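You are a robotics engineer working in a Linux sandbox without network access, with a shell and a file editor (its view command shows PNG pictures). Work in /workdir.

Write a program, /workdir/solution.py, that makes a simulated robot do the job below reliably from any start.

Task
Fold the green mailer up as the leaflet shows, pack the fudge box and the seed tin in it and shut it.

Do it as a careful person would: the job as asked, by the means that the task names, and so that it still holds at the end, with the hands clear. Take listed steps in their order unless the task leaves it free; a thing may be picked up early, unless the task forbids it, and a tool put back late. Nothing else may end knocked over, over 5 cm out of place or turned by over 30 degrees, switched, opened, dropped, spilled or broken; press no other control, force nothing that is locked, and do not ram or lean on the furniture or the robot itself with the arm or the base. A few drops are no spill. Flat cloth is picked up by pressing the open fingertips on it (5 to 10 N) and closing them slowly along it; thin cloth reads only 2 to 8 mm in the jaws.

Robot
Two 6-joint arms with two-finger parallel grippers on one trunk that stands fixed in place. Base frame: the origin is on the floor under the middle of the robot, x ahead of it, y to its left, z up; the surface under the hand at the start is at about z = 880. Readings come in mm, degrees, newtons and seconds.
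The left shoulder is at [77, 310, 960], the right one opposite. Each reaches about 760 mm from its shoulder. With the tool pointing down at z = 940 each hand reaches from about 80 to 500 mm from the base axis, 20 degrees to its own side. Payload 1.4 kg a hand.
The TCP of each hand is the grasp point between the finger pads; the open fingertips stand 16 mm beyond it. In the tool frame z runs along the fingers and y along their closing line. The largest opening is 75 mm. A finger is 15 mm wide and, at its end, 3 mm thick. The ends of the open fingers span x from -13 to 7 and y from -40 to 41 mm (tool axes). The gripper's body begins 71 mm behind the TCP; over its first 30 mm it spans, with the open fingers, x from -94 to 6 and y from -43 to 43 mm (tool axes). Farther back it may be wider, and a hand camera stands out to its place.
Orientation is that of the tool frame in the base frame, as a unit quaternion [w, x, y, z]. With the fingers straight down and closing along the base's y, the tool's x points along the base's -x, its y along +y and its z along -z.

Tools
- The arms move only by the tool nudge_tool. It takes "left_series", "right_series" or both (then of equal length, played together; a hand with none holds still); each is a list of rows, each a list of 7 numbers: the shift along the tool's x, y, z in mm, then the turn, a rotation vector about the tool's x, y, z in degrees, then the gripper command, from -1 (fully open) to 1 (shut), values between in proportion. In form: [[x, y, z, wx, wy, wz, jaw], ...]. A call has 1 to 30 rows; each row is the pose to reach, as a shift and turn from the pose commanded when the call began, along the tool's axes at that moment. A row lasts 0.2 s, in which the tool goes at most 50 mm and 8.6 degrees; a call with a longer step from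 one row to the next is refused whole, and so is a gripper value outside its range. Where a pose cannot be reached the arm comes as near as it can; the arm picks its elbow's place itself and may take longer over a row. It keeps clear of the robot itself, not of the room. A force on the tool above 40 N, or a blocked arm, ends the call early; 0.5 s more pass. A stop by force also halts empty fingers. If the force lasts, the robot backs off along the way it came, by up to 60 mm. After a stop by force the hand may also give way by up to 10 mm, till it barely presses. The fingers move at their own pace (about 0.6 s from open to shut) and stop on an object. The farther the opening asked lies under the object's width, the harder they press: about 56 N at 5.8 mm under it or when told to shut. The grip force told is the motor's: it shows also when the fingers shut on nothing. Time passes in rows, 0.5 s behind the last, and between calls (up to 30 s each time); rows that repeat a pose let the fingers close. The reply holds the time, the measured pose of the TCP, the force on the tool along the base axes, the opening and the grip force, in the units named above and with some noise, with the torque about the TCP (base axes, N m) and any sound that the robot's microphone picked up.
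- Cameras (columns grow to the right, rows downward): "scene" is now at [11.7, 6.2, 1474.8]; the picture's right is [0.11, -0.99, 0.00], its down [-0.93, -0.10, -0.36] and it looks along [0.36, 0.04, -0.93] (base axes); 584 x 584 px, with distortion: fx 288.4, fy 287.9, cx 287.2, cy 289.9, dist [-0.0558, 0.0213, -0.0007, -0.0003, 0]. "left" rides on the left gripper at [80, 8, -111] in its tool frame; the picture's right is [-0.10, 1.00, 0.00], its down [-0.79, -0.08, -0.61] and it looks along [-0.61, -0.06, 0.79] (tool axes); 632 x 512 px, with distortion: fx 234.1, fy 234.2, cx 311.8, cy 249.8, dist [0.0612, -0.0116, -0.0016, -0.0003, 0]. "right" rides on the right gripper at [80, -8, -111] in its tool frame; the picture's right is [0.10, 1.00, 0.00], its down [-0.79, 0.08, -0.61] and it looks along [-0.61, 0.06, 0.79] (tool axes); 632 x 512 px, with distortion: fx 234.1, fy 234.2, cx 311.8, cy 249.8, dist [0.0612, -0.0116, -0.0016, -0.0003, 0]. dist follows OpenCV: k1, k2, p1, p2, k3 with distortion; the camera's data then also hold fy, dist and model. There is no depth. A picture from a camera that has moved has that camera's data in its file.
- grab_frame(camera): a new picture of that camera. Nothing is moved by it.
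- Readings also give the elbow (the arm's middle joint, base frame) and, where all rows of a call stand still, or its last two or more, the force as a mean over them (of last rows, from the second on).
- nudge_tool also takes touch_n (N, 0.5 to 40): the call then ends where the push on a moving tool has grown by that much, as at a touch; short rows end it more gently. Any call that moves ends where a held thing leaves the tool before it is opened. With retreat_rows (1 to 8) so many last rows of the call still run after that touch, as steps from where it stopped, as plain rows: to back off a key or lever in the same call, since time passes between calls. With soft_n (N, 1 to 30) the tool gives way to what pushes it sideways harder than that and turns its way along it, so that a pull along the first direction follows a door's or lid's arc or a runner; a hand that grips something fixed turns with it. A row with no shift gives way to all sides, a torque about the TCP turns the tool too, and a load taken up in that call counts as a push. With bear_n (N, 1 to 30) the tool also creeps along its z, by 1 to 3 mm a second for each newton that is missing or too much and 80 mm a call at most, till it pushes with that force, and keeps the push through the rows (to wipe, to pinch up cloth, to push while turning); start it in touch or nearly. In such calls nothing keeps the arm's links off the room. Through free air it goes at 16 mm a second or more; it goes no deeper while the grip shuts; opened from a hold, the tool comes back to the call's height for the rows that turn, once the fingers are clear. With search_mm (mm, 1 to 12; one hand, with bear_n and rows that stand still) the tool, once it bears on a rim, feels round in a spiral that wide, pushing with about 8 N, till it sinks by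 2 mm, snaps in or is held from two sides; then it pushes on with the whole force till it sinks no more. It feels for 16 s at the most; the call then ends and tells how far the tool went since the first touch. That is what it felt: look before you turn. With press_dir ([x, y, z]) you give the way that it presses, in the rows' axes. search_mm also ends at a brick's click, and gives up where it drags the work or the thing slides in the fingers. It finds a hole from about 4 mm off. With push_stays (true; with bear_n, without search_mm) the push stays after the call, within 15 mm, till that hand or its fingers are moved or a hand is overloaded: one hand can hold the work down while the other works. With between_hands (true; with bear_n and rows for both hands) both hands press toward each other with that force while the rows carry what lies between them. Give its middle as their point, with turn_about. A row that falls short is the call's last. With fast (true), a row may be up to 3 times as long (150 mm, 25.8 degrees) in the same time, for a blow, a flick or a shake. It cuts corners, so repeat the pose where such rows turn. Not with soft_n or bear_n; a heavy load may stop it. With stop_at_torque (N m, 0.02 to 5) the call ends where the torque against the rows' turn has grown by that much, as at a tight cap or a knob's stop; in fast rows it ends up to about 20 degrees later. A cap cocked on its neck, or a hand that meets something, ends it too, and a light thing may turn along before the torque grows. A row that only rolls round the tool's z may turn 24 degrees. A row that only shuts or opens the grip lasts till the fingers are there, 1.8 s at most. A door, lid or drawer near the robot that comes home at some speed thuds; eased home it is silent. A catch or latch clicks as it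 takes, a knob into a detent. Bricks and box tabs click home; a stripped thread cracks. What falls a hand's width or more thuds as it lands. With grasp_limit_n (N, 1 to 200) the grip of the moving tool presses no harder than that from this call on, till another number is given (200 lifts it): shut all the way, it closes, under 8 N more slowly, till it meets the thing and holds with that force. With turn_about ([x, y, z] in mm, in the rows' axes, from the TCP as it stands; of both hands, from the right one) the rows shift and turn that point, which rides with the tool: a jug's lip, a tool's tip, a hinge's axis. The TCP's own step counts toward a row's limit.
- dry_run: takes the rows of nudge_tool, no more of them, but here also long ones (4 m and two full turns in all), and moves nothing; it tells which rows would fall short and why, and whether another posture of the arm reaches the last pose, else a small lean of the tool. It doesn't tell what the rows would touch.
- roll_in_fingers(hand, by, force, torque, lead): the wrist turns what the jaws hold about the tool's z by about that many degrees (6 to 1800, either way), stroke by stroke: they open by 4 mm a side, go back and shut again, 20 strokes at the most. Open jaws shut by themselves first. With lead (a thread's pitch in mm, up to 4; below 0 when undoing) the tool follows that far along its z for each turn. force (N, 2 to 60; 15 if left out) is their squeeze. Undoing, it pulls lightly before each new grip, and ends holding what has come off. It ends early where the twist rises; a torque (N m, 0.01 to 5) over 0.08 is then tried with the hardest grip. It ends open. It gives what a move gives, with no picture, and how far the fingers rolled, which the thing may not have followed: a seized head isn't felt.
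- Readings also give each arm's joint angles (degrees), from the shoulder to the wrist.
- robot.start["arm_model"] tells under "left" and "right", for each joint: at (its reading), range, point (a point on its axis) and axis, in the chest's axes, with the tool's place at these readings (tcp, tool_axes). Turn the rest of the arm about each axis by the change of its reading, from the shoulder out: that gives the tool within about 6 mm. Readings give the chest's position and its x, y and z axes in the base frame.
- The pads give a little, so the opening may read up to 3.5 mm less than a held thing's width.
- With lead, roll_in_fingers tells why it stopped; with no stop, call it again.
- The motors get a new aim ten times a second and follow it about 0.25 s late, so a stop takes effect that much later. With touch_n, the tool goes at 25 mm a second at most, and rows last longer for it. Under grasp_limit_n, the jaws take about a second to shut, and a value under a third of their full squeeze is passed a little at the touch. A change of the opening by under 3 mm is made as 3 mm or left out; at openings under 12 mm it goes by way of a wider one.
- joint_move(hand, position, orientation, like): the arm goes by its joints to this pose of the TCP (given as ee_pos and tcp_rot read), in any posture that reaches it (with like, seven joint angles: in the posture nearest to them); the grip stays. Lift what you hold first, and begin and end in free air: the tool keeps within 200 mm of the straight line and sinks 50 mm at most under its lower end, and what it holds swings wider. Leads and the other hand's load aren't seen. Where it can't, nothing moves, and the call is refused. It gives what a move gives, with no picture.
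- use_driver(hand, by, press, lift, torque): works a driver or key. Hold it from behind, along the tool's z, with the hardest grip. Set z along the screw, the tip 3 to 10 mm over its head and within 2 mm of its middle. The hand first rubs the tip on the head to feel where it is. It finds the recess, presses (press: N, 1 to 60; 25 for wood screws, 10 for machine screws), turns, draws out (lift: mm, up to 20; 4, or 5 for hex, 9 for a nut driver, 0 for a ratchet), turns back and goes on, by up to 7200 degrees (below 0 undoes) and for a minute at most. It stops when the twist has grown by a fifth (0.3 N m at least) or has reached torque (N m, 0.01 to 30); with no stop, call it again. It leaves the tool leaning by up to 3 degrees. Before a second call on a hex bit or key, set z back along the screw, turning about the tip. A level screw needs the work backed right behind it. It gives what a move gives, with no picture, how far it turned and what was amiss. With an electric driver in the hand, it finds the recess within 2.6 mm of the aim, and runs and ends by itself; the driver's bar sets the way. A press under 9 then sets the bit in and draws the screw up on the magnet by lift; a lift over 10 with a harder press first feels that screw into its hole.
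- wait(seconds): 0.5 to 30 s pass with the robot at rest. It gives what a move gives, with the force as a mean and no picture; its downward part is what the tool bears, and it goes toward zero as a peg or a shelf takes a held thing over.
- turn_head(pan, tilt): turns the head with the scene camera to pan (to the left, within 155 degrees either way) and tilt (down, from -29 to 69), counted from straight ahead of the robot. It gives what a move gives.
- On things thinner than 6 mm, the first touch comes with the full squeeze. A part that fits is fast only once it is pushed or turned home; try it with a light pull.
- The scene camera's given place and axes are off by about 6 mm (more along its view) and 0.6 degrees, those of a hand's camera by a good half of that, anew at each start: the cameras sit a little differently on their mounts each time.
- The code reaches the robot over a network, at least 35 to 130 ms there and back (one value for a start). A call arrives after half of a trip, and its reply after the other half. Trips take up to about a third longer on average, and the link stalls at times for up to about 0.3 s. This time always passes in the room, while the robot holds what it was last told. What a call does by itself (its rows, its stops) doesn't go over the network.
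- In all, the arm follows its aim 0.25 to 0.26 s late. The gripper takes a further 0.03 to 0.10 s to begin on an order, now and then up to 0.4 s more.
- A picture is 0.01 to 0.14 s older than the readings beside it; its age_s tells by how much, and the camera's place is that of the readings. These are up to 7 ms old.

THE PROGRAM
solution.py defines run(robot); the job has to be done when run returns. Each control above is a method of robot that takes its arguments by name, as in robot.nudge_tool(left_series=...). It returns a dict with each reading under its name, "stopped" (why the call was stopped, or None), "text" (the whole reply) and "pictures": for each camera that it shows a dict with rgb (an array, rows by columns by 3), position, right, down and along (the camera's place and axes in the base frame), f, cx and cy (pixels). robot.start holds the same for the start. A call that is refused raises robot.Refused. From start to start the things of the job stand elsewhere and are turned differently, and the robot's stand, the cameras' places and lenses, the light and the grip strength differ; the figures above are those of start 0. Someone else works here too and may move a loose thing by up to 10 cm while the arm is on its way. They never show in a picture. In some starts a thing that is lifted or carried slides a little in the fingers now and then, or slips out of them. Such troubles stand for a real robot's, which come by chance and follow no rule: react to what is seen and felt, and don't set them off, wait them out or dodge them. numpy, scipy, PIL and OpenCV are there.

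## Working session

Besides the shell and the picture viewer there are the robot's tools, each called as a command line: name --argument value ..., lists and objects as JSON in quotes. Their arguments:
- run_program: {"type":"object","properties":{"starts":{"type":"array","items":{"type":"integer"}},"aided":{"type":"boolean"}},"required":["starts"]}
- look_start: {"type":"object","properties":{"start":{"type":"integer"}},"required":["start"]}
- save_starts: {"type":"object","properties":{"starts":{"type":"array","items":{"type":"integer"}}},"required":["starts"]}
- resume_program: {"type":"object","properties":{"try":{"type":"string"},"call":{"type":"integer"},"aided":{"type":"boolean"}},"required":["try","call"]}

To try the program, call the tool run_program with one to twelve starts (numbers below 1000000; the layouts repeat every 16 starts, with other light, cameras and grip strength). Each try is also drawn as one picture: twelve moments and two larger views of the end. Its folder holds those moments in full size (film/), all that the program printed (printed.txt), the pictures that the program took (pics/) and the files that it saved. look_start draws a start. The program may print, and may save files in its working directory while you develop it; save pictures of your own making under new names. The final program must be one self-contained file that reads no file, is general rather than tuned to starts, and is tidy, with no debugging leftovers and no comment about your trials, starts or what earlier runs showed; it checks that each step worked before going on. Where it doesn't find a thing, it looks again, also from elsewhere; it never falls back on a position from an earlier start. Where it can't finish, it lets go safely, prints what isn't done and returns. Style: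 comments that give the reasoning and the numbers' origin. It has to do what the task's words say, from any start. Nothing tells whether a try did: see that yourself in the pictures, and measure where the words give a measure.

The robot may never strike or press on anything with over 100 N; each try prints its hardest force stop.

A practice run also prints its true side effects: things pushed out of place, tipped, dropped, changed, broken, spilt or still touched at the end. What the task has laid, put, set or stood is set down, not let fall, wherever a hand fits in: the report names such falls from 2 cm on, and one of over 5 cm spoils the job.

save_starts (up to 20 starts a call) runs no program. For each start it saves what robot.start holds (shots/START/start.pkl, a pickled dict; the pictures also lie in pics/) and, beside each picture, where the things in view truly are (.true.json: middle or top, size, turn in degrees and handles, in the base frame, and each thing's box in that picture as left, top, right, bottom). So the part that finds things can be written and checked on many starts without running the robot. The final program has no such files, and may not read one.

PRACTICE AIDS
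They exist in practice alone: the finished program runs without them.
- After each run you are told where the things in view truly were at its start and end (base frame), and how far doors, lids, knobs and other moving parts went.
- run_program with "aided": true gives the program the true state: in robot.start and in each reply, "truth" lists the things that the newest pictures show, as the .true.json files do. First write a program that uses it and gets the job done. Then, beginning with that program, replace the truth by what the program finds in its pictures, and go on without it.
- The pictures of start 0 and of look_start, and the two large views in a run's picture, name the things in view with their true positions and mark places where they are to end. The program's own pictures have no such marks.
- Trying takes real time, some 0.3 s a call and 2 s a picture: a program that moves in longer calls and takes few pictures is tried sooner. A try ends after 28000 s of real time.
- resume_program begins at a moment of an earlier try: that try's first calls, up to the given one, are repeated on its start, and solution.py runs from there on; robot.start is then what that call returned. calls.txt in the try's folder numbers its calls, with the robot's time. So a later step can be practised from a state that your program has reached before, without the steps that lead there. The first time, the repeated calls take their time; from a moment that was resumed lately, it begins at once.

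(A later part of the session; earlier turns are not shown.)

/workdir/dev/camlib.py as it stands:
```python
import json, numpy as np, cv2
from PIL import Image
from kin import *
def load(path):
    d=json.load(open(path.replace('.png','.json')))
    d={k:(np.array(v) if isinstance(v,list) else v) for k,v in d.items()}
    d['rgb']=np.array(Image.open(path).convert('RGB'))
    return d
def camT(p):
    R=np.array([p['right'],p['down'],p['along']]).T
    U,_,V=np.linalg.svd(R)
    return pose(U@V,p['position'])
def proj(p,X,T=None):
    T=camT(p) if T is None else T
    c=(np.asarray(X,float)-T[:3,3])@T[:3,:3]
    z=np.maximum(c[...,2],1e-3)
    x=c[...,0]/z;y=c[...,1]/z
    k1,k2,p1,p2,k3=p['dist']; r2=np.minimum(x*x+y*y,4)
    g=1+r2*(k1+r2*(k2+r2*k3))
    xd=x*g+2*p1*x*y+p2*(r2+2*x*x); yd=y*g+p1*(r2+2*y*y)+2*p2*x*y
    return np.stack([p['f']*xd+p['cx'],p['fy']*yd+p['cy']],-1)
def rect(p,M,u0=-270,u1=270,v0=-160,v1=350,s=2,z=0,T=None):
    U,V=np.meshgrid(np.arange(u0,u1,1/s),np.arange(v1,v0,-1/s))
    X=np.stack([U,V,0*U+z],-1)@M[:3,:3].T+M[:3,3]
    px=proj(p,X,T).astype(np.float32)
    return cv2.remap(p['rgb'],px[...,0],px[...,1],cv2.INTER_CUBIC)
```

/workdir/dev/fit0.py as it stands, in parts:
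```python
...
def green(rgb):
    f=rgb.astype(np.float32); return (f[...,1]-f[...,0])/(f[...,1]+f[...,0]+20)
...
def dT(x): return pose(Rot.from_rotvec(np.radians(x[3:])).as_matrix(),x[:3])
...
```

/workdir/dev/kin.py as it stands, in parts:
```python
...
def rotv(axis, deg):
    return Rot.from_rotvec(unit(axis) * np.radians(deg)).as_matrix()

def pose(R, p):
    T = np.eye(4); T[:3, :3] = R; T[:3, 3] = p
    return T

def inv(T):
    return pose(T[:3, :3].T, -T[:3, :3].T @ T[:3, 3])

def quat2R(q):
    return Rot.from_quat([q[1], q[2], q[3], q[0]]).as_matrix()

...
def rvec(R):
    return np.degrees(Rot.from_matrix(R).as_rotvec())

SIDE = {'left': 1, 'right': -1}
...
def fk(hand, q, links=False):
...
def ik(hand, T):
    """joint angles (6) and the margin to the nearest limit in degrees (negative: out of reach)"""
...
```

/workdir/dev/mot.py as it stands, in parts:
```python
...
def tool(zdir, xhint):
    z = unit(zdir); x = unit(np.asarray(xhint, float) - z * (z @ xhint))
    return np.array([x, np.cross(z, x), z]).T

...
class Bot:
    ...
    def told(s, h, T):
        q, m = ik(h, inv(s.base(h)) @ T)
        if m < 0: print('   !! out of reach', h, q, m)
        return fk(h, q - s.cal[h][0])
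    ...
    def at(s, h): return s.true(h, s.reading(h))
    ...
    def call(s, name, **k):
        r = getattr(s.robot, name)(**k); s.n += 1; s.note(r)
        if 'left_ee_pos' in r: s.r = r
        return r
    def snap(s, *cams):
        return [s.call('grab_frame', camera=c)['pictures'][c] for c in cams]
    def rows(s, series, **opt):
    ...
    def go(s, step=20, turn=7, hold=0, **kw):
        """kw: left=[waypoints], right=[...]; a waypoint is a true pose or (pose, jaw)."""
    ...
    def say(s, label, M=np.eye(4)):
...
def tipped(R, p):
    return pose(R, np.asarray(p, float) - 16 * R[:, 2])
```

View /workdir/v/a.png

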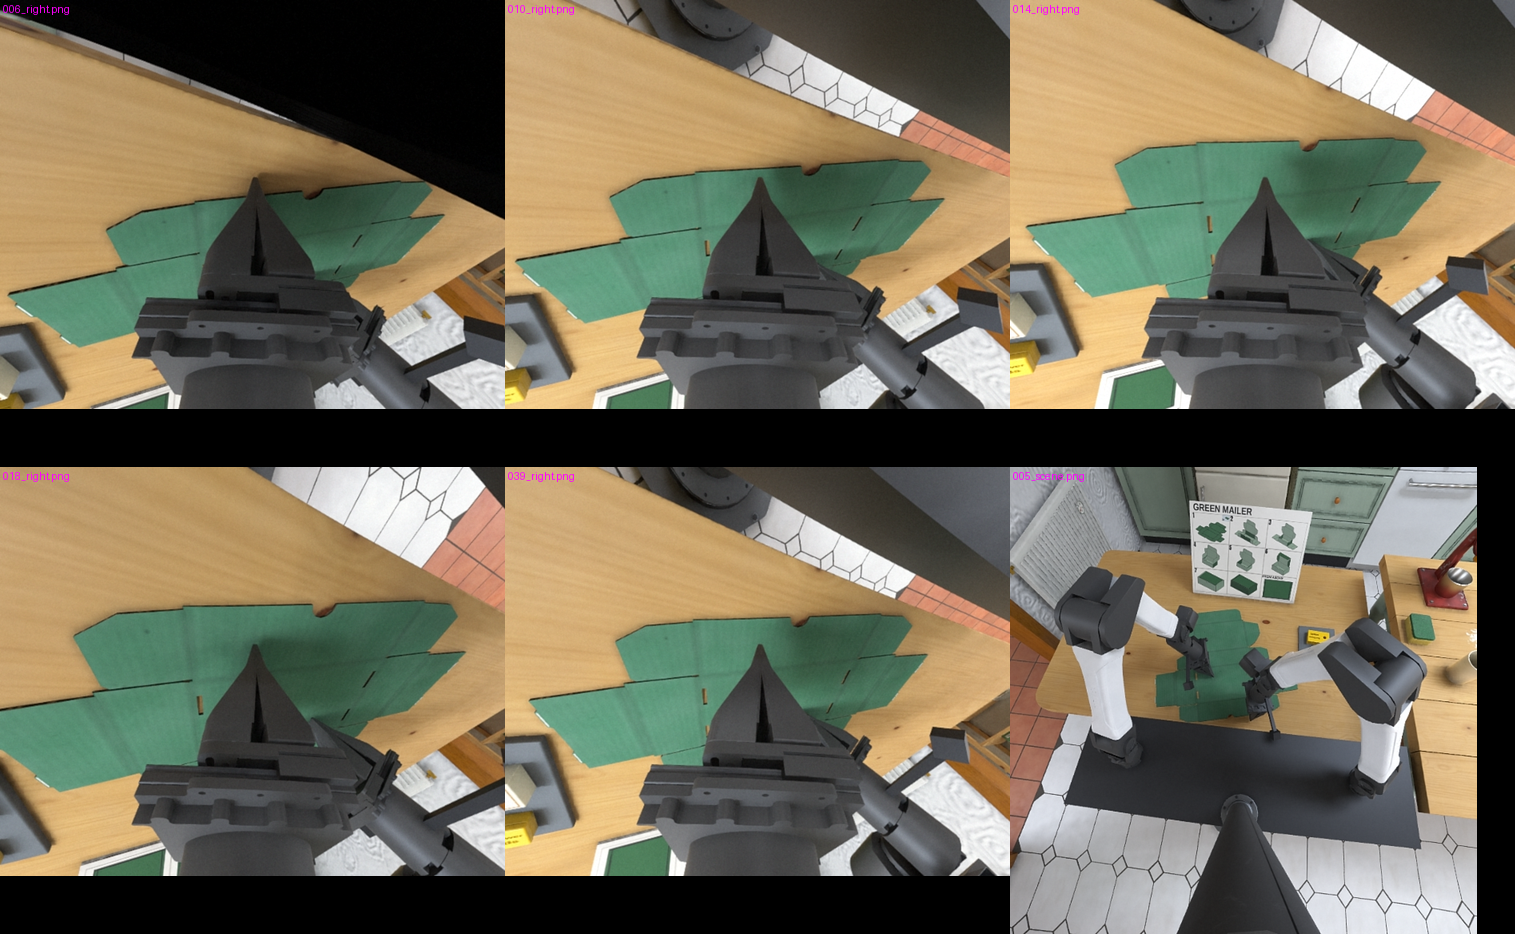

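```bash
cd /workdir/dev; python3 - <<'EOF'
from fit0 import *
M,out=pickle.load(open('fit0.pkl','rb'))
acc=0;wt=0;s=3
for h,r,p,T,res,n in out:
    u0,u1,v0,v1=-260,260,-145,335
    U,V=np.meshgrid(np.arange(u0,u1,1/s),np.arange(v1,v0,-1/s))
    X=np.stack([U,V,0*U],-1)@M[:3,:3].T+M[:3,3]
    px=proj(p,X,T).astype(np.float32)
    grip=(p['rgb'].max(2).astype(int)-p['rgb'].min(2)<22).astype(np.uint8)
    grip=cv2.dilate(cv2.morphologyEx(grip,cv2.MORPH_OPEN,np.ones((5,5))),np.ones((9,9)))
    m=cv2.remap((1-grip).astype(np.float32),px[...,0],px[...,1],cv2.INTER_LINEAR)
    d=X-T[:3,3]; dist=np.linalg.norm(d,axis=-1); w=m*(np.abs(d[...,2])/dist**2*200)**6*((d@T[:3,2])>30)
    im=cv2.remap(p['rgb'],px[...,0],px[...,1],cv2.INTER_CUBIC).astype(float)
    acc=acc+im*w[...,None]; wt=wt+w
acc=acc+acc[:,::-1]; wt=wt+wt[:,::-1]
im=(acc/(wt[...,None]+1e-30)).astype(np.uint8)
g=green(im); thr=0.07
cs,_=cv2.findContours((g>thr).astype(np.uint8),cv2.RETR_LIST,cv2.CHAIN_APPROX_NONE)
for c in cs:
    if len(c)<60: continue
    a=cv2.approxPolyDP(c,2.2,True)[:,0]; P=np.stack([a[:,0]/s+u0+1/6,v1-a[:,1]/s],1)
    print([tuple(np.round(q,1).tolist()) for q in P if q[0]>-1])
Image.fromarray(np.rot90(im[:,700:],1)).save('../v/a.png')
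EOF
```

```text
[(100.5, -21.0), (102.8, -21.0), (104.5, -23.7), (104.2, -47.3), (102.5, -49.0), (100.5, -48.7), (99.2, -46.7), (99.2, -23.7)]
[]
[(100.8, 49.3), (103.5, 49.0), (104.5, 47.7), (104.5, 24.3), (103.2, 21.7), (100.8, 21.7), (99.5, 23.3), (99.5, 48.0)]
[]
[(-0.5, -120.0), (6.2, -122.0), (9.2, -125.0), (12.2, -130.7), (101.8, -131.0), (107.5, -128.7), (143.2, -126.0), (166.8, -112.7), (166.8, -73.7), (162.8, -69.7), (107.5, -69.7), (106.2, -67.7), (109.2, -66.3), (115.8, -68.0), (172.8, -67.3), (174.2, -64.3), (176.2, -63.0), (242.2, -60.3), (243.2, -48.3), (245.8, -45.7), (244.2, -44.3), (244.2, -27.3), (245.5, -24.0), (243.2, -21.7), (243.2, 20.7), (245.5, 24.3), (244.5, 26.0), (244.5, 44.3), (245.5, 46.0), (243.2, 49.3), (243.2, 60.0), (239.5, 61.0), (175.5, 63.7), (174.2, 67.0), (171.5, 68.0), (106.5, 67.7), (106.8, 70.0), (163.2, 70.0), (167.2, 74.7), (167.2, 112.3), (165.2, 115.3), (142.5, 127.3), (107.5, 129.7), (103.5, 133.0), (99.2, 133.0), (97.8, 134.0), (99.2, 136.0), (104.8, 136.7), (114.2, 141.0), (125.2, 149.7), (134.2, 160.0), (149.2, 184.0), (152.5, 191.3), (152.5, 235.7), (149.8, 237.7), (102.2, 254.0), (97.5, 256.7), (97.2, 261.7), (91.8, 264.3), (91.5, 301.7), (90.2, 308.0), (85.2, 315.7), (78.2, 320.3), (69.8, 322.0)]
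```

View /workdir/v/a.png

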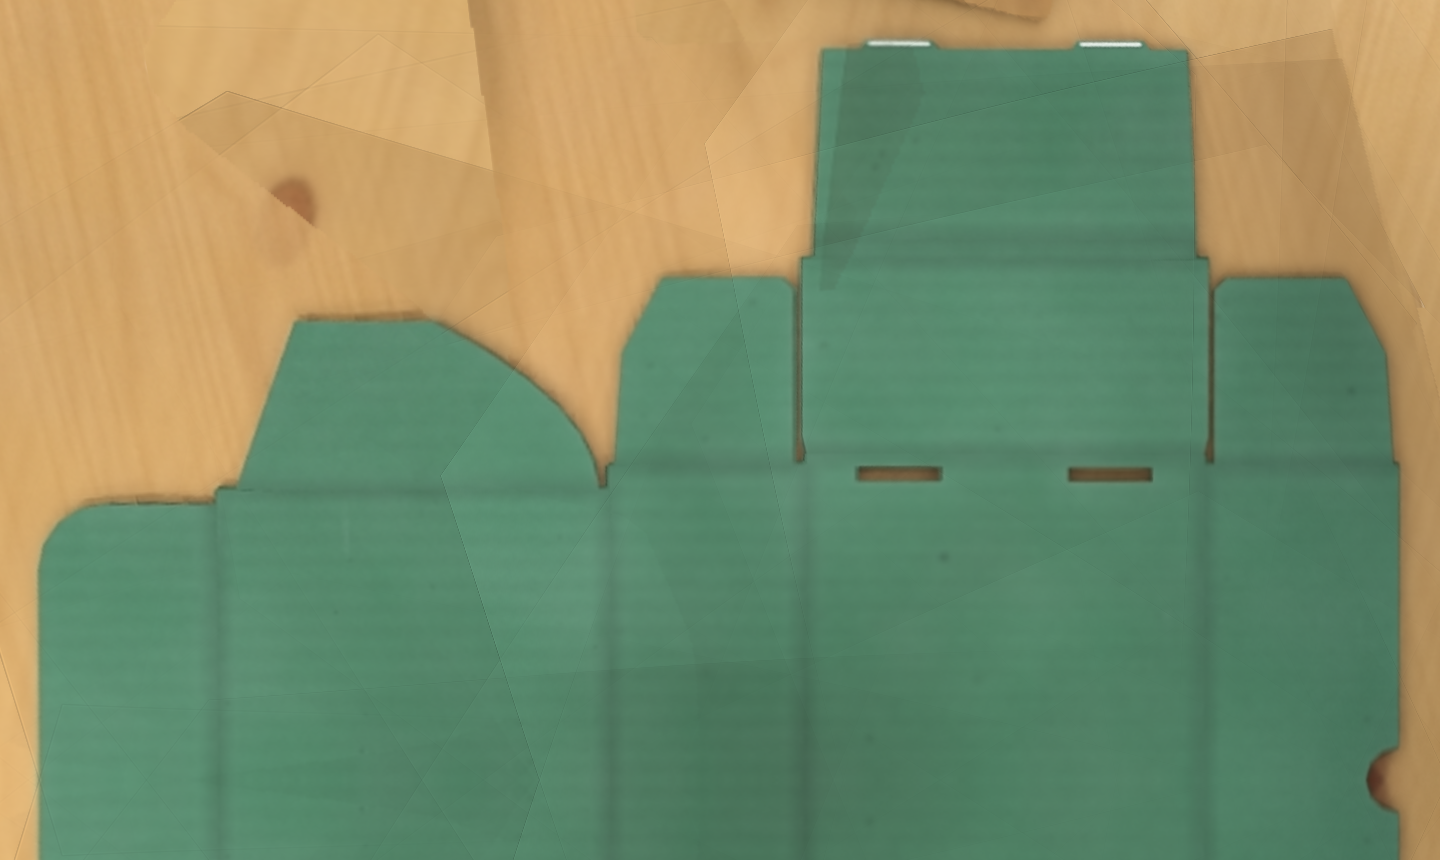

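```bash
cd /workdir/dev; python3 - <<'EOF'
from fit0 import *
from mot0 import *
EOF
cat > tips.py <<'EOF'
from fit0 import *
M,out=pickle.load(open('fit0.pkl','rb'))
V=pickle.load(open('fviews.pkl','rb'))
cal={'left':[0.73,1.75,0.45,-0.27,0.38,0.19],'right':[-3.04,-0.22,2.9,-0.26,-0.16,0]}
ims=[]
for hand in SIDE:
    D=[o for o in out if o[0]==hand]
    C=[inv(pose(quat2R(r[h+'_tcp_rot']),r[h+'_ee_pos']))@camT(p) for h,r,p,T,res,n in D]
    C0=pose(Rot.from_matrix([c[:3,:3] for c in C]).mean().as_matrix(),np.mean([c[:3,3] for c in C],0))@dT(cal[hand])
    p=D[0][2]
    ch=np.mean([np.abs(o[2]['rgb'][...,1].astype(float)-o[2]['rgb'][...,0]) for o in D],0)
    ims.append(cv2.resize(np.clip(ch[195:260,225:405]*4,0,255).astype(np.uint8),None,fx=8,fy=8,interpolation=cv2.INTER_NEAREST))
    rays=[]
    for s in (-1,1):
        a=proj(p,[[6,39*s,15]],C0)[0]; x0,y0=np.round(a).astype(int)-14
        w=ch[y0:y0+29,x0:x0+29]; w=cv2.resize(w,None,fx=4,fy=4,interpolation=cv2.INTER_LINEAR)
        m=w<0.5*(np.percentile(w,5)+np.percentile(w,70)); ys,xs=np.nonzero(m); top=ys.min(); k=ys<top+8
        t=np.array([x0+(xs[k].mean()+.5)/4-.5,y0+(top)/4-.5]); print(hand,s,a,t)
        K=np.array([[p['f'],0,p['cx']],[0,p['fy'],p['cy']],[0,0,1]]); n=cv2.undistortPoints(t[None,None],K,p['dist'])[0,0]; d=C0[:3,:3]@[*n,1]
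        rays.append(d/d[2])
    z=(77.5)/(rays[1][1]-rays[0][1]); print([C0[:3,3]+z*d for d in rays],[C0[:3,3]+(15-C0[2,3])*d for d in rays])
Image.fromarray(np.vstack(ims)).save('../v/a.png')
EOF
python3 tips.py
```

```text
left -1 [246.36 222.12] [244.45 223.75]
left 1 [372.51 211.02] [373.31 212.  ]
[array([  7.28, -38.96,  11.  ]), array([ 7.59, 38.54, 11.  ])] [array([  4.95, -40.5 ,  15.  ]), array([ 5.28, 39.53, 15.  ])]
right -1 [253.38 214.24] [251.83 215.25]
right 1 [380.79 225.01] [383.38 227.  ]
[array([  8.37, -38.71,   9.7 ]), array([ 7.9 , 38.79,  9.7 ])] [array([  5.21, -39.96,  15.  ]), array([ 4.73, 41.  , 15.  ])]Traceback (most recent call last):
  File "<stdin>", line 2, in <module>
ModuleNotFoundError: No module named 'mot0'
```

```bash
cd /workdir/dev; cat > vis.py <<'EOF'

import cv2
from scipy.ndimage import map_coordinates, gaussian_filter
from scipy.optimize import least_squares

CARD = 2.9

def make_panels():
    def both(half): return half + [(-u, v) for u, v in half[::-1]]
    P = {'base': (None, None, None, both([(108.4, -66.5), (108.4, 66.5)]), ()),
         'front': ('base', (0, -66.5), (-1, 0), both([(10.5, -131), (105, -131), (105, -66.5)]), (0, 4)),
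         'back': ('base', (0, 66.5), (1, 0), both([(105, 66.5), (105, 131.5)]), ()),
         'lid': ('back', (0, 131.5), (1, 0), both([(97.3, 131.5), (97.3, 261.5)]), ()),
         'flap': ('lid', (0, 261.5), (1, 0), both([(91.7, 261.5), (91.7, 301), (86, 315), (71, 322)]), (0, 3, 6))}
    for side, s in (('L', -1), ('R', 1)):
        half = {'front ear': ('front', 105, [(105, -129.3), (143, -126.3), (167, -112.7), (167, -69.7), (105, -69.7)], (0, 1, 2, 3)),
                'back ear': ('back', 105, [(105, 69.7), (167, 69.7), (167, 113), (143, 126.7), (105, 129.6)], (0, 1, 2, 3)),
                'outer': ('base', 108.4, [(108.4, -67.6), (173.4, -67.6), (173.4, 67.6), (108.4, 67.6)], (0, 2)),
                'top': ('outer ' + side, 173.4, [(173.4, -63.3), (180, -63.3), (180, 63.3), (173.4, 63.3)], ()),
                'inner': ('top ' + side, 180, [(180, -63), (243.2, -60.4), (243.2, 60.4), (180, 63)], (0, 1, 2)),
                'wing': ('lid', 97.3, [(97.3, 135.3), (112, 139.7), (125.2, 149.7), (136, 162.5), (152.5, 189.5), (152.5, 236.7), (97.3, 255.6)], (0, 1, 2, 3, 4, 5))}
        for name, (parent, u, outline, cut) in half.items():
            P[name + ' ' + side] = (parent, (s * u, 0), (0, -s), [(s * a, b) for a, b in outline], cut)
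    return P
PANELS = make_panels()

def frames(angles):
    F = {}
    for name, (parent, pivot, axis, _, _) in PANELS.items():
        if parent is None: F[name] = np.eye(4); continue
        R = rotv([*axis, 0], angles.get(name, 0.)); p = np.array([*pivot, 0.])
        F[name] = F[parent] @ pose(R, p - R @ p)
    return F

def apply(T, X):
    return np.asarray(X, float) @ T[:3, :3].T + T[:3, 3]

def flat_edges(step=5):
    """points on the flat blank's cut edges (top face), with their outward normals"""
    P, N = [], []
    lines = []
    for name, (_, _, _, poly, cut) in PANELS.items():
        poly = np.array(poly, float)
        lines += [(poly[i], poly[(i + 1) % len(poly)], poly.mean(0)) for i in cut]
    for su in (-1, 1):
        for sv in (-1, 1):
            lines += [(np.array([su * u, sv * 21.5]), np.array([su * u, sv * 49]), np.array([su * c, 0])) for u, c in ((99.4, 0), (104.4, 200))]
    for a, b, inner in lines:
        L = np.linalg.norm(b - a); n = np.array([b[1] - a[1], a[0] - b[0]]) / L; n *= np.sign(n @ (a - inner))
        for t in np.linspace(3, L - 3, max(2, int(L / step))):
            p = a + (b - a) * t / L
            if abs(p[0]) > 243 and 20 < abs(p[1]) < 50: continue
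            P.append([*p, CARD / 2]); N.append([*n, 0])
    return np.array(P), np.array(N)
FLAT = flat_edges()

class View:
    def __init__(s, pic):
        s.rgb = pic['rgb']; s.pic = pic
        U, _, V = np.linalg.svd(np.array([pic['right'], pic['down'], pic['along']], float).T)
        s.told = pose(U @ V, pic['position']); s.T = s.told
        s.K = np.array([[pic['f'], 0, pic['cx']], [0, pic['fy'], pic['cy']], [0, 0, 1.]]); s.dist = np.array(pic['dist'], float)
        f = s.rgb.astype(np.float32)
        s.green = gaussian_filter((f[..., 1] - f[..., 0]) / (f[..., 1] + f[..., 0] + 20), 0.6)
    def project(s, X, T=None):
        T = s.T if T is None else T
        c = (np.asarray(X, float) - T[:3, 3]) @ T[:3, :3]
        z = np.maximum(c[..., 2], 1e-3); x, y = c[..., 0] / z, c[..., 1] / z
        k1, k2, p1, p2, k3 = s.dist; r2 = np.minimum(x * x + y * y, 4)
        g = 1 + r2 * (k1 + r2 * (k2 + r2 * k3))
        return np.stack([s.K[0, 0] * (x * g + 2 * p1 * x * y + p2 * (r2 + 2 * x * x)) + s.K[0, 2],
                         s.K[1, 1] * (y * g + p1 * (r2 + 2 * y * y) + 2 * p2 * x * y) + s.K[1, 2]], -1)
    def sample(s, image, X, outside=0.):
        px = s.project(X).astype(np.float32)
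        return cv2.remap(image, px[..., 0], px[..., 1], cv2.INTER_LINEAR, borderValue=outside)
    def edges(s, a, n, reach):
        """green-to-wood steps along the image normals n from the pixels a"""
        t = np.arange(-reach - 3, reach + 3.01, 0.5); q = a[:, None] + n[:, None] * t[None, :, None]
        v = map_coordinates(s.green, [q[..., 1], q[..., 0]], order=1, cval=np.nan)
        ok = (v[:, :-12] > 0.08) & (np.minimum(v[:, 12:], v[:, 9:-3]) < -0.045)
        d = np.nan_to_num(np.where(ok, v[:, 4:-8] - v[:, 8:-4], 0)); t = t[6:-6]
        k = (d * (1 - 0.3 * np.abs(t) / reach)).argmax(1); r = np.arange(len(a))
        good = (d[r, k] > 0.05) & (k > 0) & (k < len(t) - 1); k = np.clip(k, 1, len(t) - 2)
        bend = d[r, k - 1] - 2 * d[r, k] + d[r, k + 1]
        off = t[k] + 0.5 * np.clip(0.5 * (d[r, k - 1] - d[r, k + 1]) / np.where(np.abs(bend) > 1e-9, bend, 1), -.5, .5)
        return a + n * off[:, None], good

def flat_pose(x, y, yaw, z):
    return pose(rotv([0, 0, 1], yaw), [x, y, z])

def yaw_of(T):
    return np.degrees(np.arctan2(T[1, 0], T[0, 0]))

def search_blank(view, z, centre, half, yaws, cell=4.):
    """best match of the flat blank's shape in the picture laid on the table: (score, pose)"""
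    n = int((half + 360) / cell); g = np.arange(-n, n + 1) * cell
    X, Y = np.meshgrid(centre[0] + g, centre[1] + g)
    seen = view.sample(view.green, np.stack([X, Y, 0 * X + z], -1))
    seen = (seen > 0.08).astype(np.float32) - (seen < -0.06)
    m = int(360 / cell); best = (-1, None)
    for yaw in yaws:
        shape = np.zeros((2 * m + 1, 2 * m + 1), np.uint8); R = rotv([0, 0, 1], yaw)[:2, :2]
        for _, _, _, poly, _ in PANELS.values():
            cv2.fillPoly(shape, [np.round((np.array(poly) @ R.T / cell + m) * 16).astype(np.int32)], 1, shift=4)
        mask = 2. * shape - cv2.dilate(shape, np.ones((15, 15)))
        score = cv2.matchTemplate(seen, mask.astype(np.float32), cv2.TM_CCORR) / np.abs(mask).sum()
        _, top, _, (i, j) = cv2.minMaxLoc(score)
        if top > best[0]: best = (top, flat_pose(centre[0] + g[i + m], centre[1] + g[j + m], yaw, z))
    return best

def match_flat(view, M, T, reach):
    X = apply(M, FLAT[0]); N = FLAT[1] @ M[:3, :3].T
    a = view.project(X, T); t = view.project(X + np.cross(N, [0, 0, 1]), T) - a
    n = np.stack([t[:, 1], -t[:, 0]], 1) / (np.linalg.norm(t, axis=1, keepdims=True) + 1e-9)
    n *= np.sign(((view.project(X + N, T) - a) * n).sum(1))[:, None]
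    e, good = view.edges(a, n, reach)
    good &= (X - T[:3, 3]) @ T[:3, 2] > 30
    return FLAT[0][good], e[good], n[good]

def fit_camera(view, M, T, reaches=(14, 8, 4, 3)):
    """the camera's pose relative to the flat blank at M, beginning from T; also the matches"""
    x = np.zeros(6)
    for reach in reaches:
        P, e, n = match_flat(view, M, T @ dT(x), reach); X = apply(M, P)
        miss = lambda x: np.concatenate([((view.project(X, T @ dT(x)) - e) * n).sum(1), x / [15, 15, 15, 4, 4, 4]])
        fit = least_squares(miss, x, loss='cauchy', f_scale=max(reach / 5, 0.5)); x = fit.x
    keep = np.abs(fit.fun[:-6]) < 1.2
    return T @ dT(x), (P[keep], e[keep], n[keep])

TIPS = np.array([[5, -40.25, 15], [5, 40.25, 15]])

def find_tips(views, mount):
    colour = np.mean([np.abs(v.rgb[..., 1].astype(np.float32) - v.rgb[..., 0]) for v in views], 0); out = []
    for a in views[0].project(TIPS, mount):
        x0, y0 = np.round(a).astype(int) - 16
        w = cv2.resize(colour[y0:y0 + 33, x0:x0 + 33], None, fx=4, fy=4, interpolation=cv2.INTER_LINEAR)
        _, lab = cv2.connectedComponents((w < 0.5 * (np.percentile(w, 5) + np.percentile(w, 70))).astype(np.uint8))
        ys, xs = np.nonzero(lab == np.bincount(lab[lab > 0]).argmax())
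        out.append([x0 + (xs[ys < ys.min() + 8].mean() + .5) / 4 - .5, y0 + ys.min() / 4 - .5])
    return np.array(out)

def mount_of(hand):
    s = SIDE[hand]
    U, _, V = np.linalg.svd(np.array([[-0.0975 * s, -0.7873, -0.6088], [0.9952, -0.0768 * s, -0.06 * s], [0.0005 * s, -0.6118, 0.791]]))
    return pose(U @ V, [80.5, 7.7 * s, -111.3])

def arm_base(hand, x):
    B = pose(np.eye(3), [60, 300 * SIDE[hand], 920])
    return B @ dT(x) @ inv(B)

CAL_PRIOR = np.array([1, 1.5, 1.5, 2, 2, 2] + [2, 2, 2, .35, .35, .35] + [3, 3, 3, .8, .8, .5])

def calibrate(shots, M, scene):
    """shots: hand -> [(view, joint angles, told mount)]"""
    obs = {}
    for h, lst in shots.items():
        obs[h] = []
        for view, q, mount in lst:
            _, found = search_blank(view, M[2, 3], M[:2, 3], 70, yaw_of(M) + np.arange(-8, 8.1, 2))
            T, match = fit_camera(view, M, M @ inv(found) @ view.T)
            print('   view', h, len(match[0]))
            if len(match[0]) > 40: obs[h].append((view, q, mount, match))
    tips = {h: find_tips([s[0] for s in lst], lst[0][2]) for h, lst in shots.items()}
    Ts, sm = fit_camera(scene, M, scene.told)
    def unpack(x):
        return {h: (x[18 * i:18 * i + 6], x[18 * i + 6:18 * i + 12], x[18 * i + 12:18 * i + 18]) for i, h in enumerate(SIDE)}, \
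            flat_pose(M[0, 3] + x[42], M[1, 3] + x[43], yaw_of(M) + x[44], M[2, 3] + x[45]), scene.told @ dT(x[36:42])
    def miss(x):
        cal, Mx, Tscene = unpack(x)
        out = [x / np.concatenate([CAL_PRIOR, CAL_PRIOR, [4, 4, 6, .5, .5, .5], [50, 50, 10, 30]])]
        for h in SIDE:
            for view, q, mount, (P, e, n) in obs[h]:
                T = arm_base(h, cal[h][2]) @ fk(h, q + cal[h][0]) @ mount @ dT(cal[h][1])
                out.append(((view.project(apply(Mx, P), T) - e) * n).sum(1) / 2.)
            view, _, mount = shots[h][0]
            out.append((view.project(TIPS, mount @ dT(cal[h][1])) - tips[h]).ravel() / 0.6)
        out.append(((scene.project(apply(Mx, sm[0]), Tscene) - sm[1]) * sm[2]).sum(1) / 1.5)
        return np.concatenate(out)
    fit = least_squares(miss, np.zeros(46))
    print('   calibration rms', 2 * np.sqrt(np.mean(fit.fun[46:] ** 2)))
    return unpack(fit.x)
EOF
cat > plan_views.py <<'EOF'
exec(open('kin.py').read()+open('mot.py').read()+open('vis.py').read())
import camlib
pic=camlib.load('../runs/004_start0/pics/163_right.png')
from PIL import Image
import glob
fs=sorted(glob.glob('../runs/004_start0/pics/*_left.png'))[1:20]
ch=np.mean([np.abs(np.array(Image.open(f))[...,1].astype(float)-np.array(Image.open(f))[...,0]) for f in fs],0); grip=cv2.dilate((ch<12).astype(np.uint8),np.ones((9,9)))
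v=View(pic); h='left'; M=flat_pose(370,0,-90,741.5); X=apply(M,FLAT[0]); N=FLAT[1]@M[:3,:3].T; C=mount_of(h)
rng=np.random.default_rng(0)
def camp(q,x): return arm_base(h,x[12:])@fk(h,q+x[:6])@C@dT(x[6:12])
cands=[]
while len(cands)<500:
    yaw=rng.uniform(-180,180); tilt=rng.uniform(0,45); ta=rng.uniform(0,360)
    R=rotv([np.cos(np.radians(ta)),np.sin(np.radians(ta)),0],tilt)@rotv([0,0,1],yaw)@np.diag([-1.,1,-1])
    T=pose(R,[rng.uniform(250,560),rng.uniform(40,280),rng.uniform(815,900)]); q,m=ik(h,T)
    if m<10: continue
    pts=apply(T,[[0,41,16],[0,-41,16],[100,0,-120],[-90,45,-80],[-90,-45,-80],[0,62,-70],[0,-62,-70],[-44,0,-170]])
    if pts[:,1].min()<45 or pts[:,0].min()<230 or pts[:,0].max()>590 or pts[:,2].min()<795: continue
    Tc=T@C; a=v.project(X,Tc); ok=(a[:,0]>8)&(a[:,0]<624)&(a[:,1]>8)&(a[:,1]<504)&((X-Tc[:3,3])@Tc[:3,2]>40)
    ok[ok]&=grip[a[ok,1].astype(int),a[ok,0].astype(int)]==0; ok&=X[:,1]>-150
    if ok.sum()<110: continue
    n=v.project(X[ok]+N[ok],Tc)-a[ok]; n/=np.linalg.norm(n,axis=1,keepdims=True)
    J=np.array([((v.project(X[ok],camp(q,np.eye(18)[i]*1e-3))-a[ok])*n).sum(1)/1e-3 for i in range(18)]).T/2
    cands.append((q,T,J.T@J,ok.sum()))
a=v.project(TIPS,C); Jt=np.array([(v.project(TIPS,C@dT(np.eye(18)[i][6:12]*1e-3))-a).ravel()/1e-3 for i in range(18)]).T/0.6
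H0=np.diag(1/CAL_PRIOR**2)+Jt.T@Jt
W=0;k=0
while k<100:
    yaw=rng.uniform(-180,180); tilt=rng.uniform(0,60); ta=rng.uniform(0,360)
    R=rotv([np.cos(np.radians(ta)),np.sin(np.radians(ta)),0],tilt)@rotv([0,0,1],yaw)@np.diag([-1.,1,-1])
    q,m=ik(h,pose(R,[rng.uniform(240,560),rng.uniform(-100,250),rng.uniform(750,850)]))
    if m<3: continue
    f=lambda x:(arm_base(h,x[12:])@fk(h,q+x[:6]))[:3,3]
    J=np.array([(f(np.eye(18)[i]*1e-3)-f(np.zeros(18)))/1e-3 for i in range(18)]).T; W=W+J.T@J/100;k+=1
import itertools
def tour(idx):
    q0=np.array([-20,15,95,70,90,-20.])
    return min((sum(np.abs(a-b).max() for a,b in zip([q0]+[cands[i][0] for i in p],[cands[i][0] for i in p]+[q0])),p) for p in itertools.permutations(idx))
for n in (3,4,5):
    idx=list(range(n)); cost=lambda idx:np.sqrt(np.trace(W@np.linalg.inv(H0+sum(cands[i][2] for i in idx))))
    for it in range(3):
        for j in range(n): idx[j]=min(range(len(cands)),key=lambda c:cost(idx[:j]+[c]+idx[j+1:])+(0.0002*tour(idx[:j]+[c]+idx[j+1:])[0] if it==2 and n<5 else 0))
    L,p=tour(idx); print(n,cost(idx),L)
    for i in p: print('   ',cands[i][0].round(0),cands[i][1][:3,3].round(0),cands[i][1][:3,2].round(2).tolist(),cands[i][1][:3,0].round(2).tolist(),cands[i][3])
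EOF
python3 plan_views.py
```

```text
3 0.9042584715348062 249.082497332282
    [24. 34. 87. 60. 87. 45.] [384. 112. 863.] [-0.04, -0.03, -1.0] [-0.93, -0.35, 0.05] 241
    [ 34.  10. 147. -20.  83. -22.] [353. 100. 816.] [0.5, -0.48, -0.72] [-0.32, 0.67, -0.67] 280
    [-14.  22. 118.  44.  50.   4.] [343. 259. 861.] [0.11, -0.64, -0.76] [-0.95, -0.29, 0.11] 274
4 0.6057985354643461 332.2326022184259
    [ 20.  51.  69.  78.  60. -85.] [415. 126. 829.] [-0.41, -0.39, -0.83] [0.07, 0.89, -0.45] 222
    [ 34.  10. 147. -20.  83. -22.] [353. 100. 816.] [0.5, -0.48, -0.72] [-0.32, 0.67, -0.67] 280
    [-15.  54.  67.  64.  50.  63.] [517. 279. 863.] [0.09, -0.65, -0.76] [-0.2, -0.76, 0.62] 191
    [  4.  40. 100.  63.  65.  29.] [329. 191. 832.] [-0.37, -0.4, -0.84] [-0.76, -0.38, 0.52] 231
5 0.48006355714050275 450.75784573437585
    [ 37.  35.  98.  58. 129.  36.] [361. 177. 842.] [0.26, 0.59, -0.77] [-0.97, 0.16, -0.21] 139
    [-2. 56. 69. 67. 52. 95.] [505. 180. 845.] [-0.14, -0.63, -0.77] [0.25, -0.77, 0.59] 224
    [ 34.  10. 147. -20.  83. -22.] [353. 100. 816.] [0.5, -0.48, -0.72] [-0.32, 0.67, -0.67] 280
    [  32.   37.  105.   29.  121. -100.] [481. 180. 830.] [0.41, 0.36, -0.84] [0.52, 0.67, 0.53] 187
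    [ -6.   8. 129.  25.  61. -24.] [365. 268. 856.] [0.32, -0.46, -0.83] [-0.84, 0.26, -0.47] 334
```

```bash
cd /workdir/dev; cat > setup.py <<'EOF'

DOWN = np.diag([-1., 1, -1])
VIEWS = [[4, 40, 100, 63, 65, 29], [-15, 54, 67, 64, 50, 63], [34, 10, 147, -20, 83, -22], [20, 51, 69, 78, 60, -85]]
MIRROR = np.diag([1., -1, 1, 1])

def mirrored(T):
    return MIRROR @ T @ MIRROR

def swing(b, **goals):
    """free-air move by the joints, both arms together"""
    q = {h: (ik(h, b.cmd[h])[0], ik(h, b.told(h, g[0] if isinstance(g, tuple) else g))[0]) for h, g in goals.items()}
    for n in range(2, 60):
        t = (1 - np.cos(np.pi * np.arange(n + 1) / n)) / 2; t = 0.6 * t + 0.4 * np.arange(n + 1) / n
        way = {h: [fk(h, a + (c - a) * u) for u in t] for h, (a, c) in q.items()}
        if all(np.linalg.norm(B[:3, 3] - A[:3, 3]) < 75 and np.linalg.norm(rvec(A[:3, :3].T @ B[:3, :3])) < 20 for w in way.values() for A, B in zip(w, w[1:])): break
    jaw = {h: g[1] if isinstance(g, tuple) else b.jaw[h] for h, g in goals.items()}
    return b.rows({h: [(T, jaw[h]) for T in w[1:]] for h, w in way.items()}, fast=True)

PARK = {'left': pose(DOWN, [300, 480, 970]), 'right': pose(DOWN, [270, -380, 980])}

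def look_flat(b, z=741.45):
    v = View(b.snap('scene')[0])
    sc, M = search_blank(v, z, [400, 150], 350, np.arange(-180, 180, 5), cell=8.)
    sc, M = search_blank(v, z, M[:2, 3], 30, yaw_of(M) + np.arange(-4, 4.1, 1), cell=3.)
    print('   blank', sc, M[:3, 3], yaw_of(M))
    return v, M

def setup(b, goal):
    b.cal = {h: (np.zeros(6),) * 3 for h in SIDE}
    swing(b, left=PARK['left'], right=PARK['right'])
    v, M = look_flat(b)
    if goal is not None:
        G = goal(M)
        grip = pose(np.array([[0, 1, 0], [-1, 0, 0], [0, 0, 1.]]) @ np.diag([1., -1, -1]), [0, 0, 17.5])
        up = lambda T, d: pose(np.eye(3), [0, 0, d]) @ T
        swing(b, left=up(M @ grip, 35))
        b.go(left=[up(M @ grip, -15)], step=5, touch_n=6); b.say('touch')
        dz = b.at('left')[2, 3] - (M @ grip)[2, 3] - 6
        b.go(left=[up(M @ grip, dz), up(G @ grip, dz)], step=12, turn=4); b.say('dragged')
        b.go(left=[up(G @ grip, 10), up(G @ grip, 60)]); swing(b, left=PARK['left'])
        v, M = look_flat(b); print('   wanted', G[:3, 3], yaw_of(G))
    shots = {h: [] for h in SIDE}
    for q in VIEWS:
        T = pose(np.eye(3), [0, M[1, 3] * 0.6, 0]) @ fk('left', q); U = pose(np.eye(3), [0, M[1, 3] * 0.6, 0]) @ mirrored(fk('left', q))
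        for k in range(30):
            if ik('right', U)[1] > 4: break
            U = pose(np.eye(3), [-5, -5, 0]) @ U
        swing(b, left=T, right=U); b.say('view')
        for h in SIDE:
            view = View(b.snap(h)[0]); shots[h].append((view, ik(h, view.told @ inv(mount_of(h)))[0], mount_of(h)))
    b.cal, M, b.scene = calibrate(shots, M, v)
    print('CAL', {h: [c.round(2).tolist() for c in b.cal[h]] for h in SIDE}, M[:3, 3].round(2).tolist(), round(yaw_of(M), 2), (inv(v.told) @ b.scene).round(5).tolist())
    return M
EOF
cat > e2.py <<'EOF'

def run(robot):
    b = Bot(robot)
    key = int(b.truth['green mailer']['centre'][0]); lean = {352: 10, 484: 25, 440: 40, 466: 55}[key]
    M = setup(b, lambda M: flat_pose(410, max(M[1, 3], 130), -85, M[2, 3])) @ pose(np.eye(3), [0, 0, -CARD / 2])
    def P(z, x, p): return M @ tipped(tool(z, x), p)
    c, s = np.cos(np.radians(lean)), np.sin(np.radians(lean))
    zl, xl = [0.6, 0, -1], [0, -1., 0]
    zr, xr = [0, s, -c], [1., 0, 0]
    swing(b, left=(P(zl, xl, [-50, 30, 40]), 1), right=(P(zr, xr, [50, -143, 40]), 1))
    b.go(left=[P(zl, xl, [-50, 30, 10]), P(zl, xl, [-50, 30, 3]), P(zl, xl, [-50, 30, -7])], right=[P(zr, xr, [50, -143, 8]), P(zr, xr, [50, -143, 3]), P(zr, xr, [50, -143, -2])], step=15); b.say('down', M)
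    b.go(right=[P(zr, xr, [50, -128, -2])], step=4); b.say('edge', M)
    def arc(a, r, off=3): return [50, -66.5 - r * np.cos(np.radians(a)) - off * np.sin(np.radians(a)), 1.5 + r * np.sin(np.radians(a)) - off * np.cos(np.radians(a))]
    for a in [10, 25, 45]:
        b.go(right=[P(zr, xr, arc(a, 62, 0))], step=4); b.say(f'arc {a}', M)
        if a == 25: b.snap('right')
    b.go(right=[P(zr, xr, [50, -150, 35])], step=15, hold=1); b.say('release', M)
    if b.ang.get('front wall', 0) < 5: return
    b.go(right=[P(zr, xr, [50, -150, 2]), P(zr, xr, [50, -115, 2])], step=15); b.say('under', M)
    zr = [-0.3, 0.2, -1]
    for a in {10: [70, 110], 25: [90, 130], 40: [100, 150], 55: [120, 170]}[lean]:
        way = [P(zr, xr, arc(c, 52, 5)) for c in range(50, a + 1, 10)]
        b.go(right=way, step=15); b.say(f'fold {a}', M)
        b.go(right=way[::-2] + [P(zr, xr, [50, -130, 30])], step=25); b.say('release', M)
    b.call('wait', seconds=4); b.say('waited', M)
    b.snap('right')
EOF
cat kin.py mot.py vis.py setup.py e2.py > ../solution.py
cat > t1.py <<'EOF'
exec(open('kin.py').read()+open('mot.py').read()+open('vis.py').read()+open('setup.py').read())
import json
log=pickle.load(open('../runs/004_start0/log.pkl','rb'))
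t=time.time()
v=View(log[0][2]['pictures']['scene'])
sc, M = search_blank(v, 741.45, [400, 150], 350, np.arange(-180, 180, 5), cell=8.); print(sc,M[:3,3],yaw_of(M),time.time()-t)
sc, M = search_blank(v, 741.45, M[:2, 3], 30, yaw_of(M) + np.arange(-4, 4.1, 1), cell=3.); print(sc,M[:3,3],yaw_of(M),time.time()-t)
shots={h:[] for h in SIDE}
for h,r,g in log:
    if h in SIDE and len(shots[h])<5:
        view=View(g['pictures'][h]); shots[h].append((view, ik(h, view.told @ inv(mount_of(h)))[0], mount_of(h)))
cal,M,S=calibrate(shots,M,v); print(cal,M[:3,3],yaw_of(M),time.time()-t)
EOF
python3 t1.py
```

```text
0.8621311106104979 [352.   94.  741.5] -75.0 0.10471677780151367
0.9308975731620271 [355.   94.  741.5] -76.0 0.13112854957580566
   view left 235
   view left 119
   view left 148
   view left 109
   view left 220
   view right 195
   view right 199
   view right 165
   view right 157
   view right 116
   calibration rms 0.5794680729361029
{'left': (array([ 0.1,  1.4, -0.2,  0.2,  0.5,  2.6]), array([ 0.8,  2.2, -0.5, -0.2,  0.6,  0.1]), array([ 2.2,  2.1,  1. , -0.4, -1.1, -0. ])), 'right': (array([-0.2,  0.5, -0. , -0.9, -2.1, -0.4]), array([-4.4, -0.6,  2.3, -0.4,  0.3, -0.2]), array([-0.5, -1.9, -1.5, -0.4, -1.2, -0. ]))} [353.4  92.  746.6] -75.44161957465529 1.2555081844329834
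```

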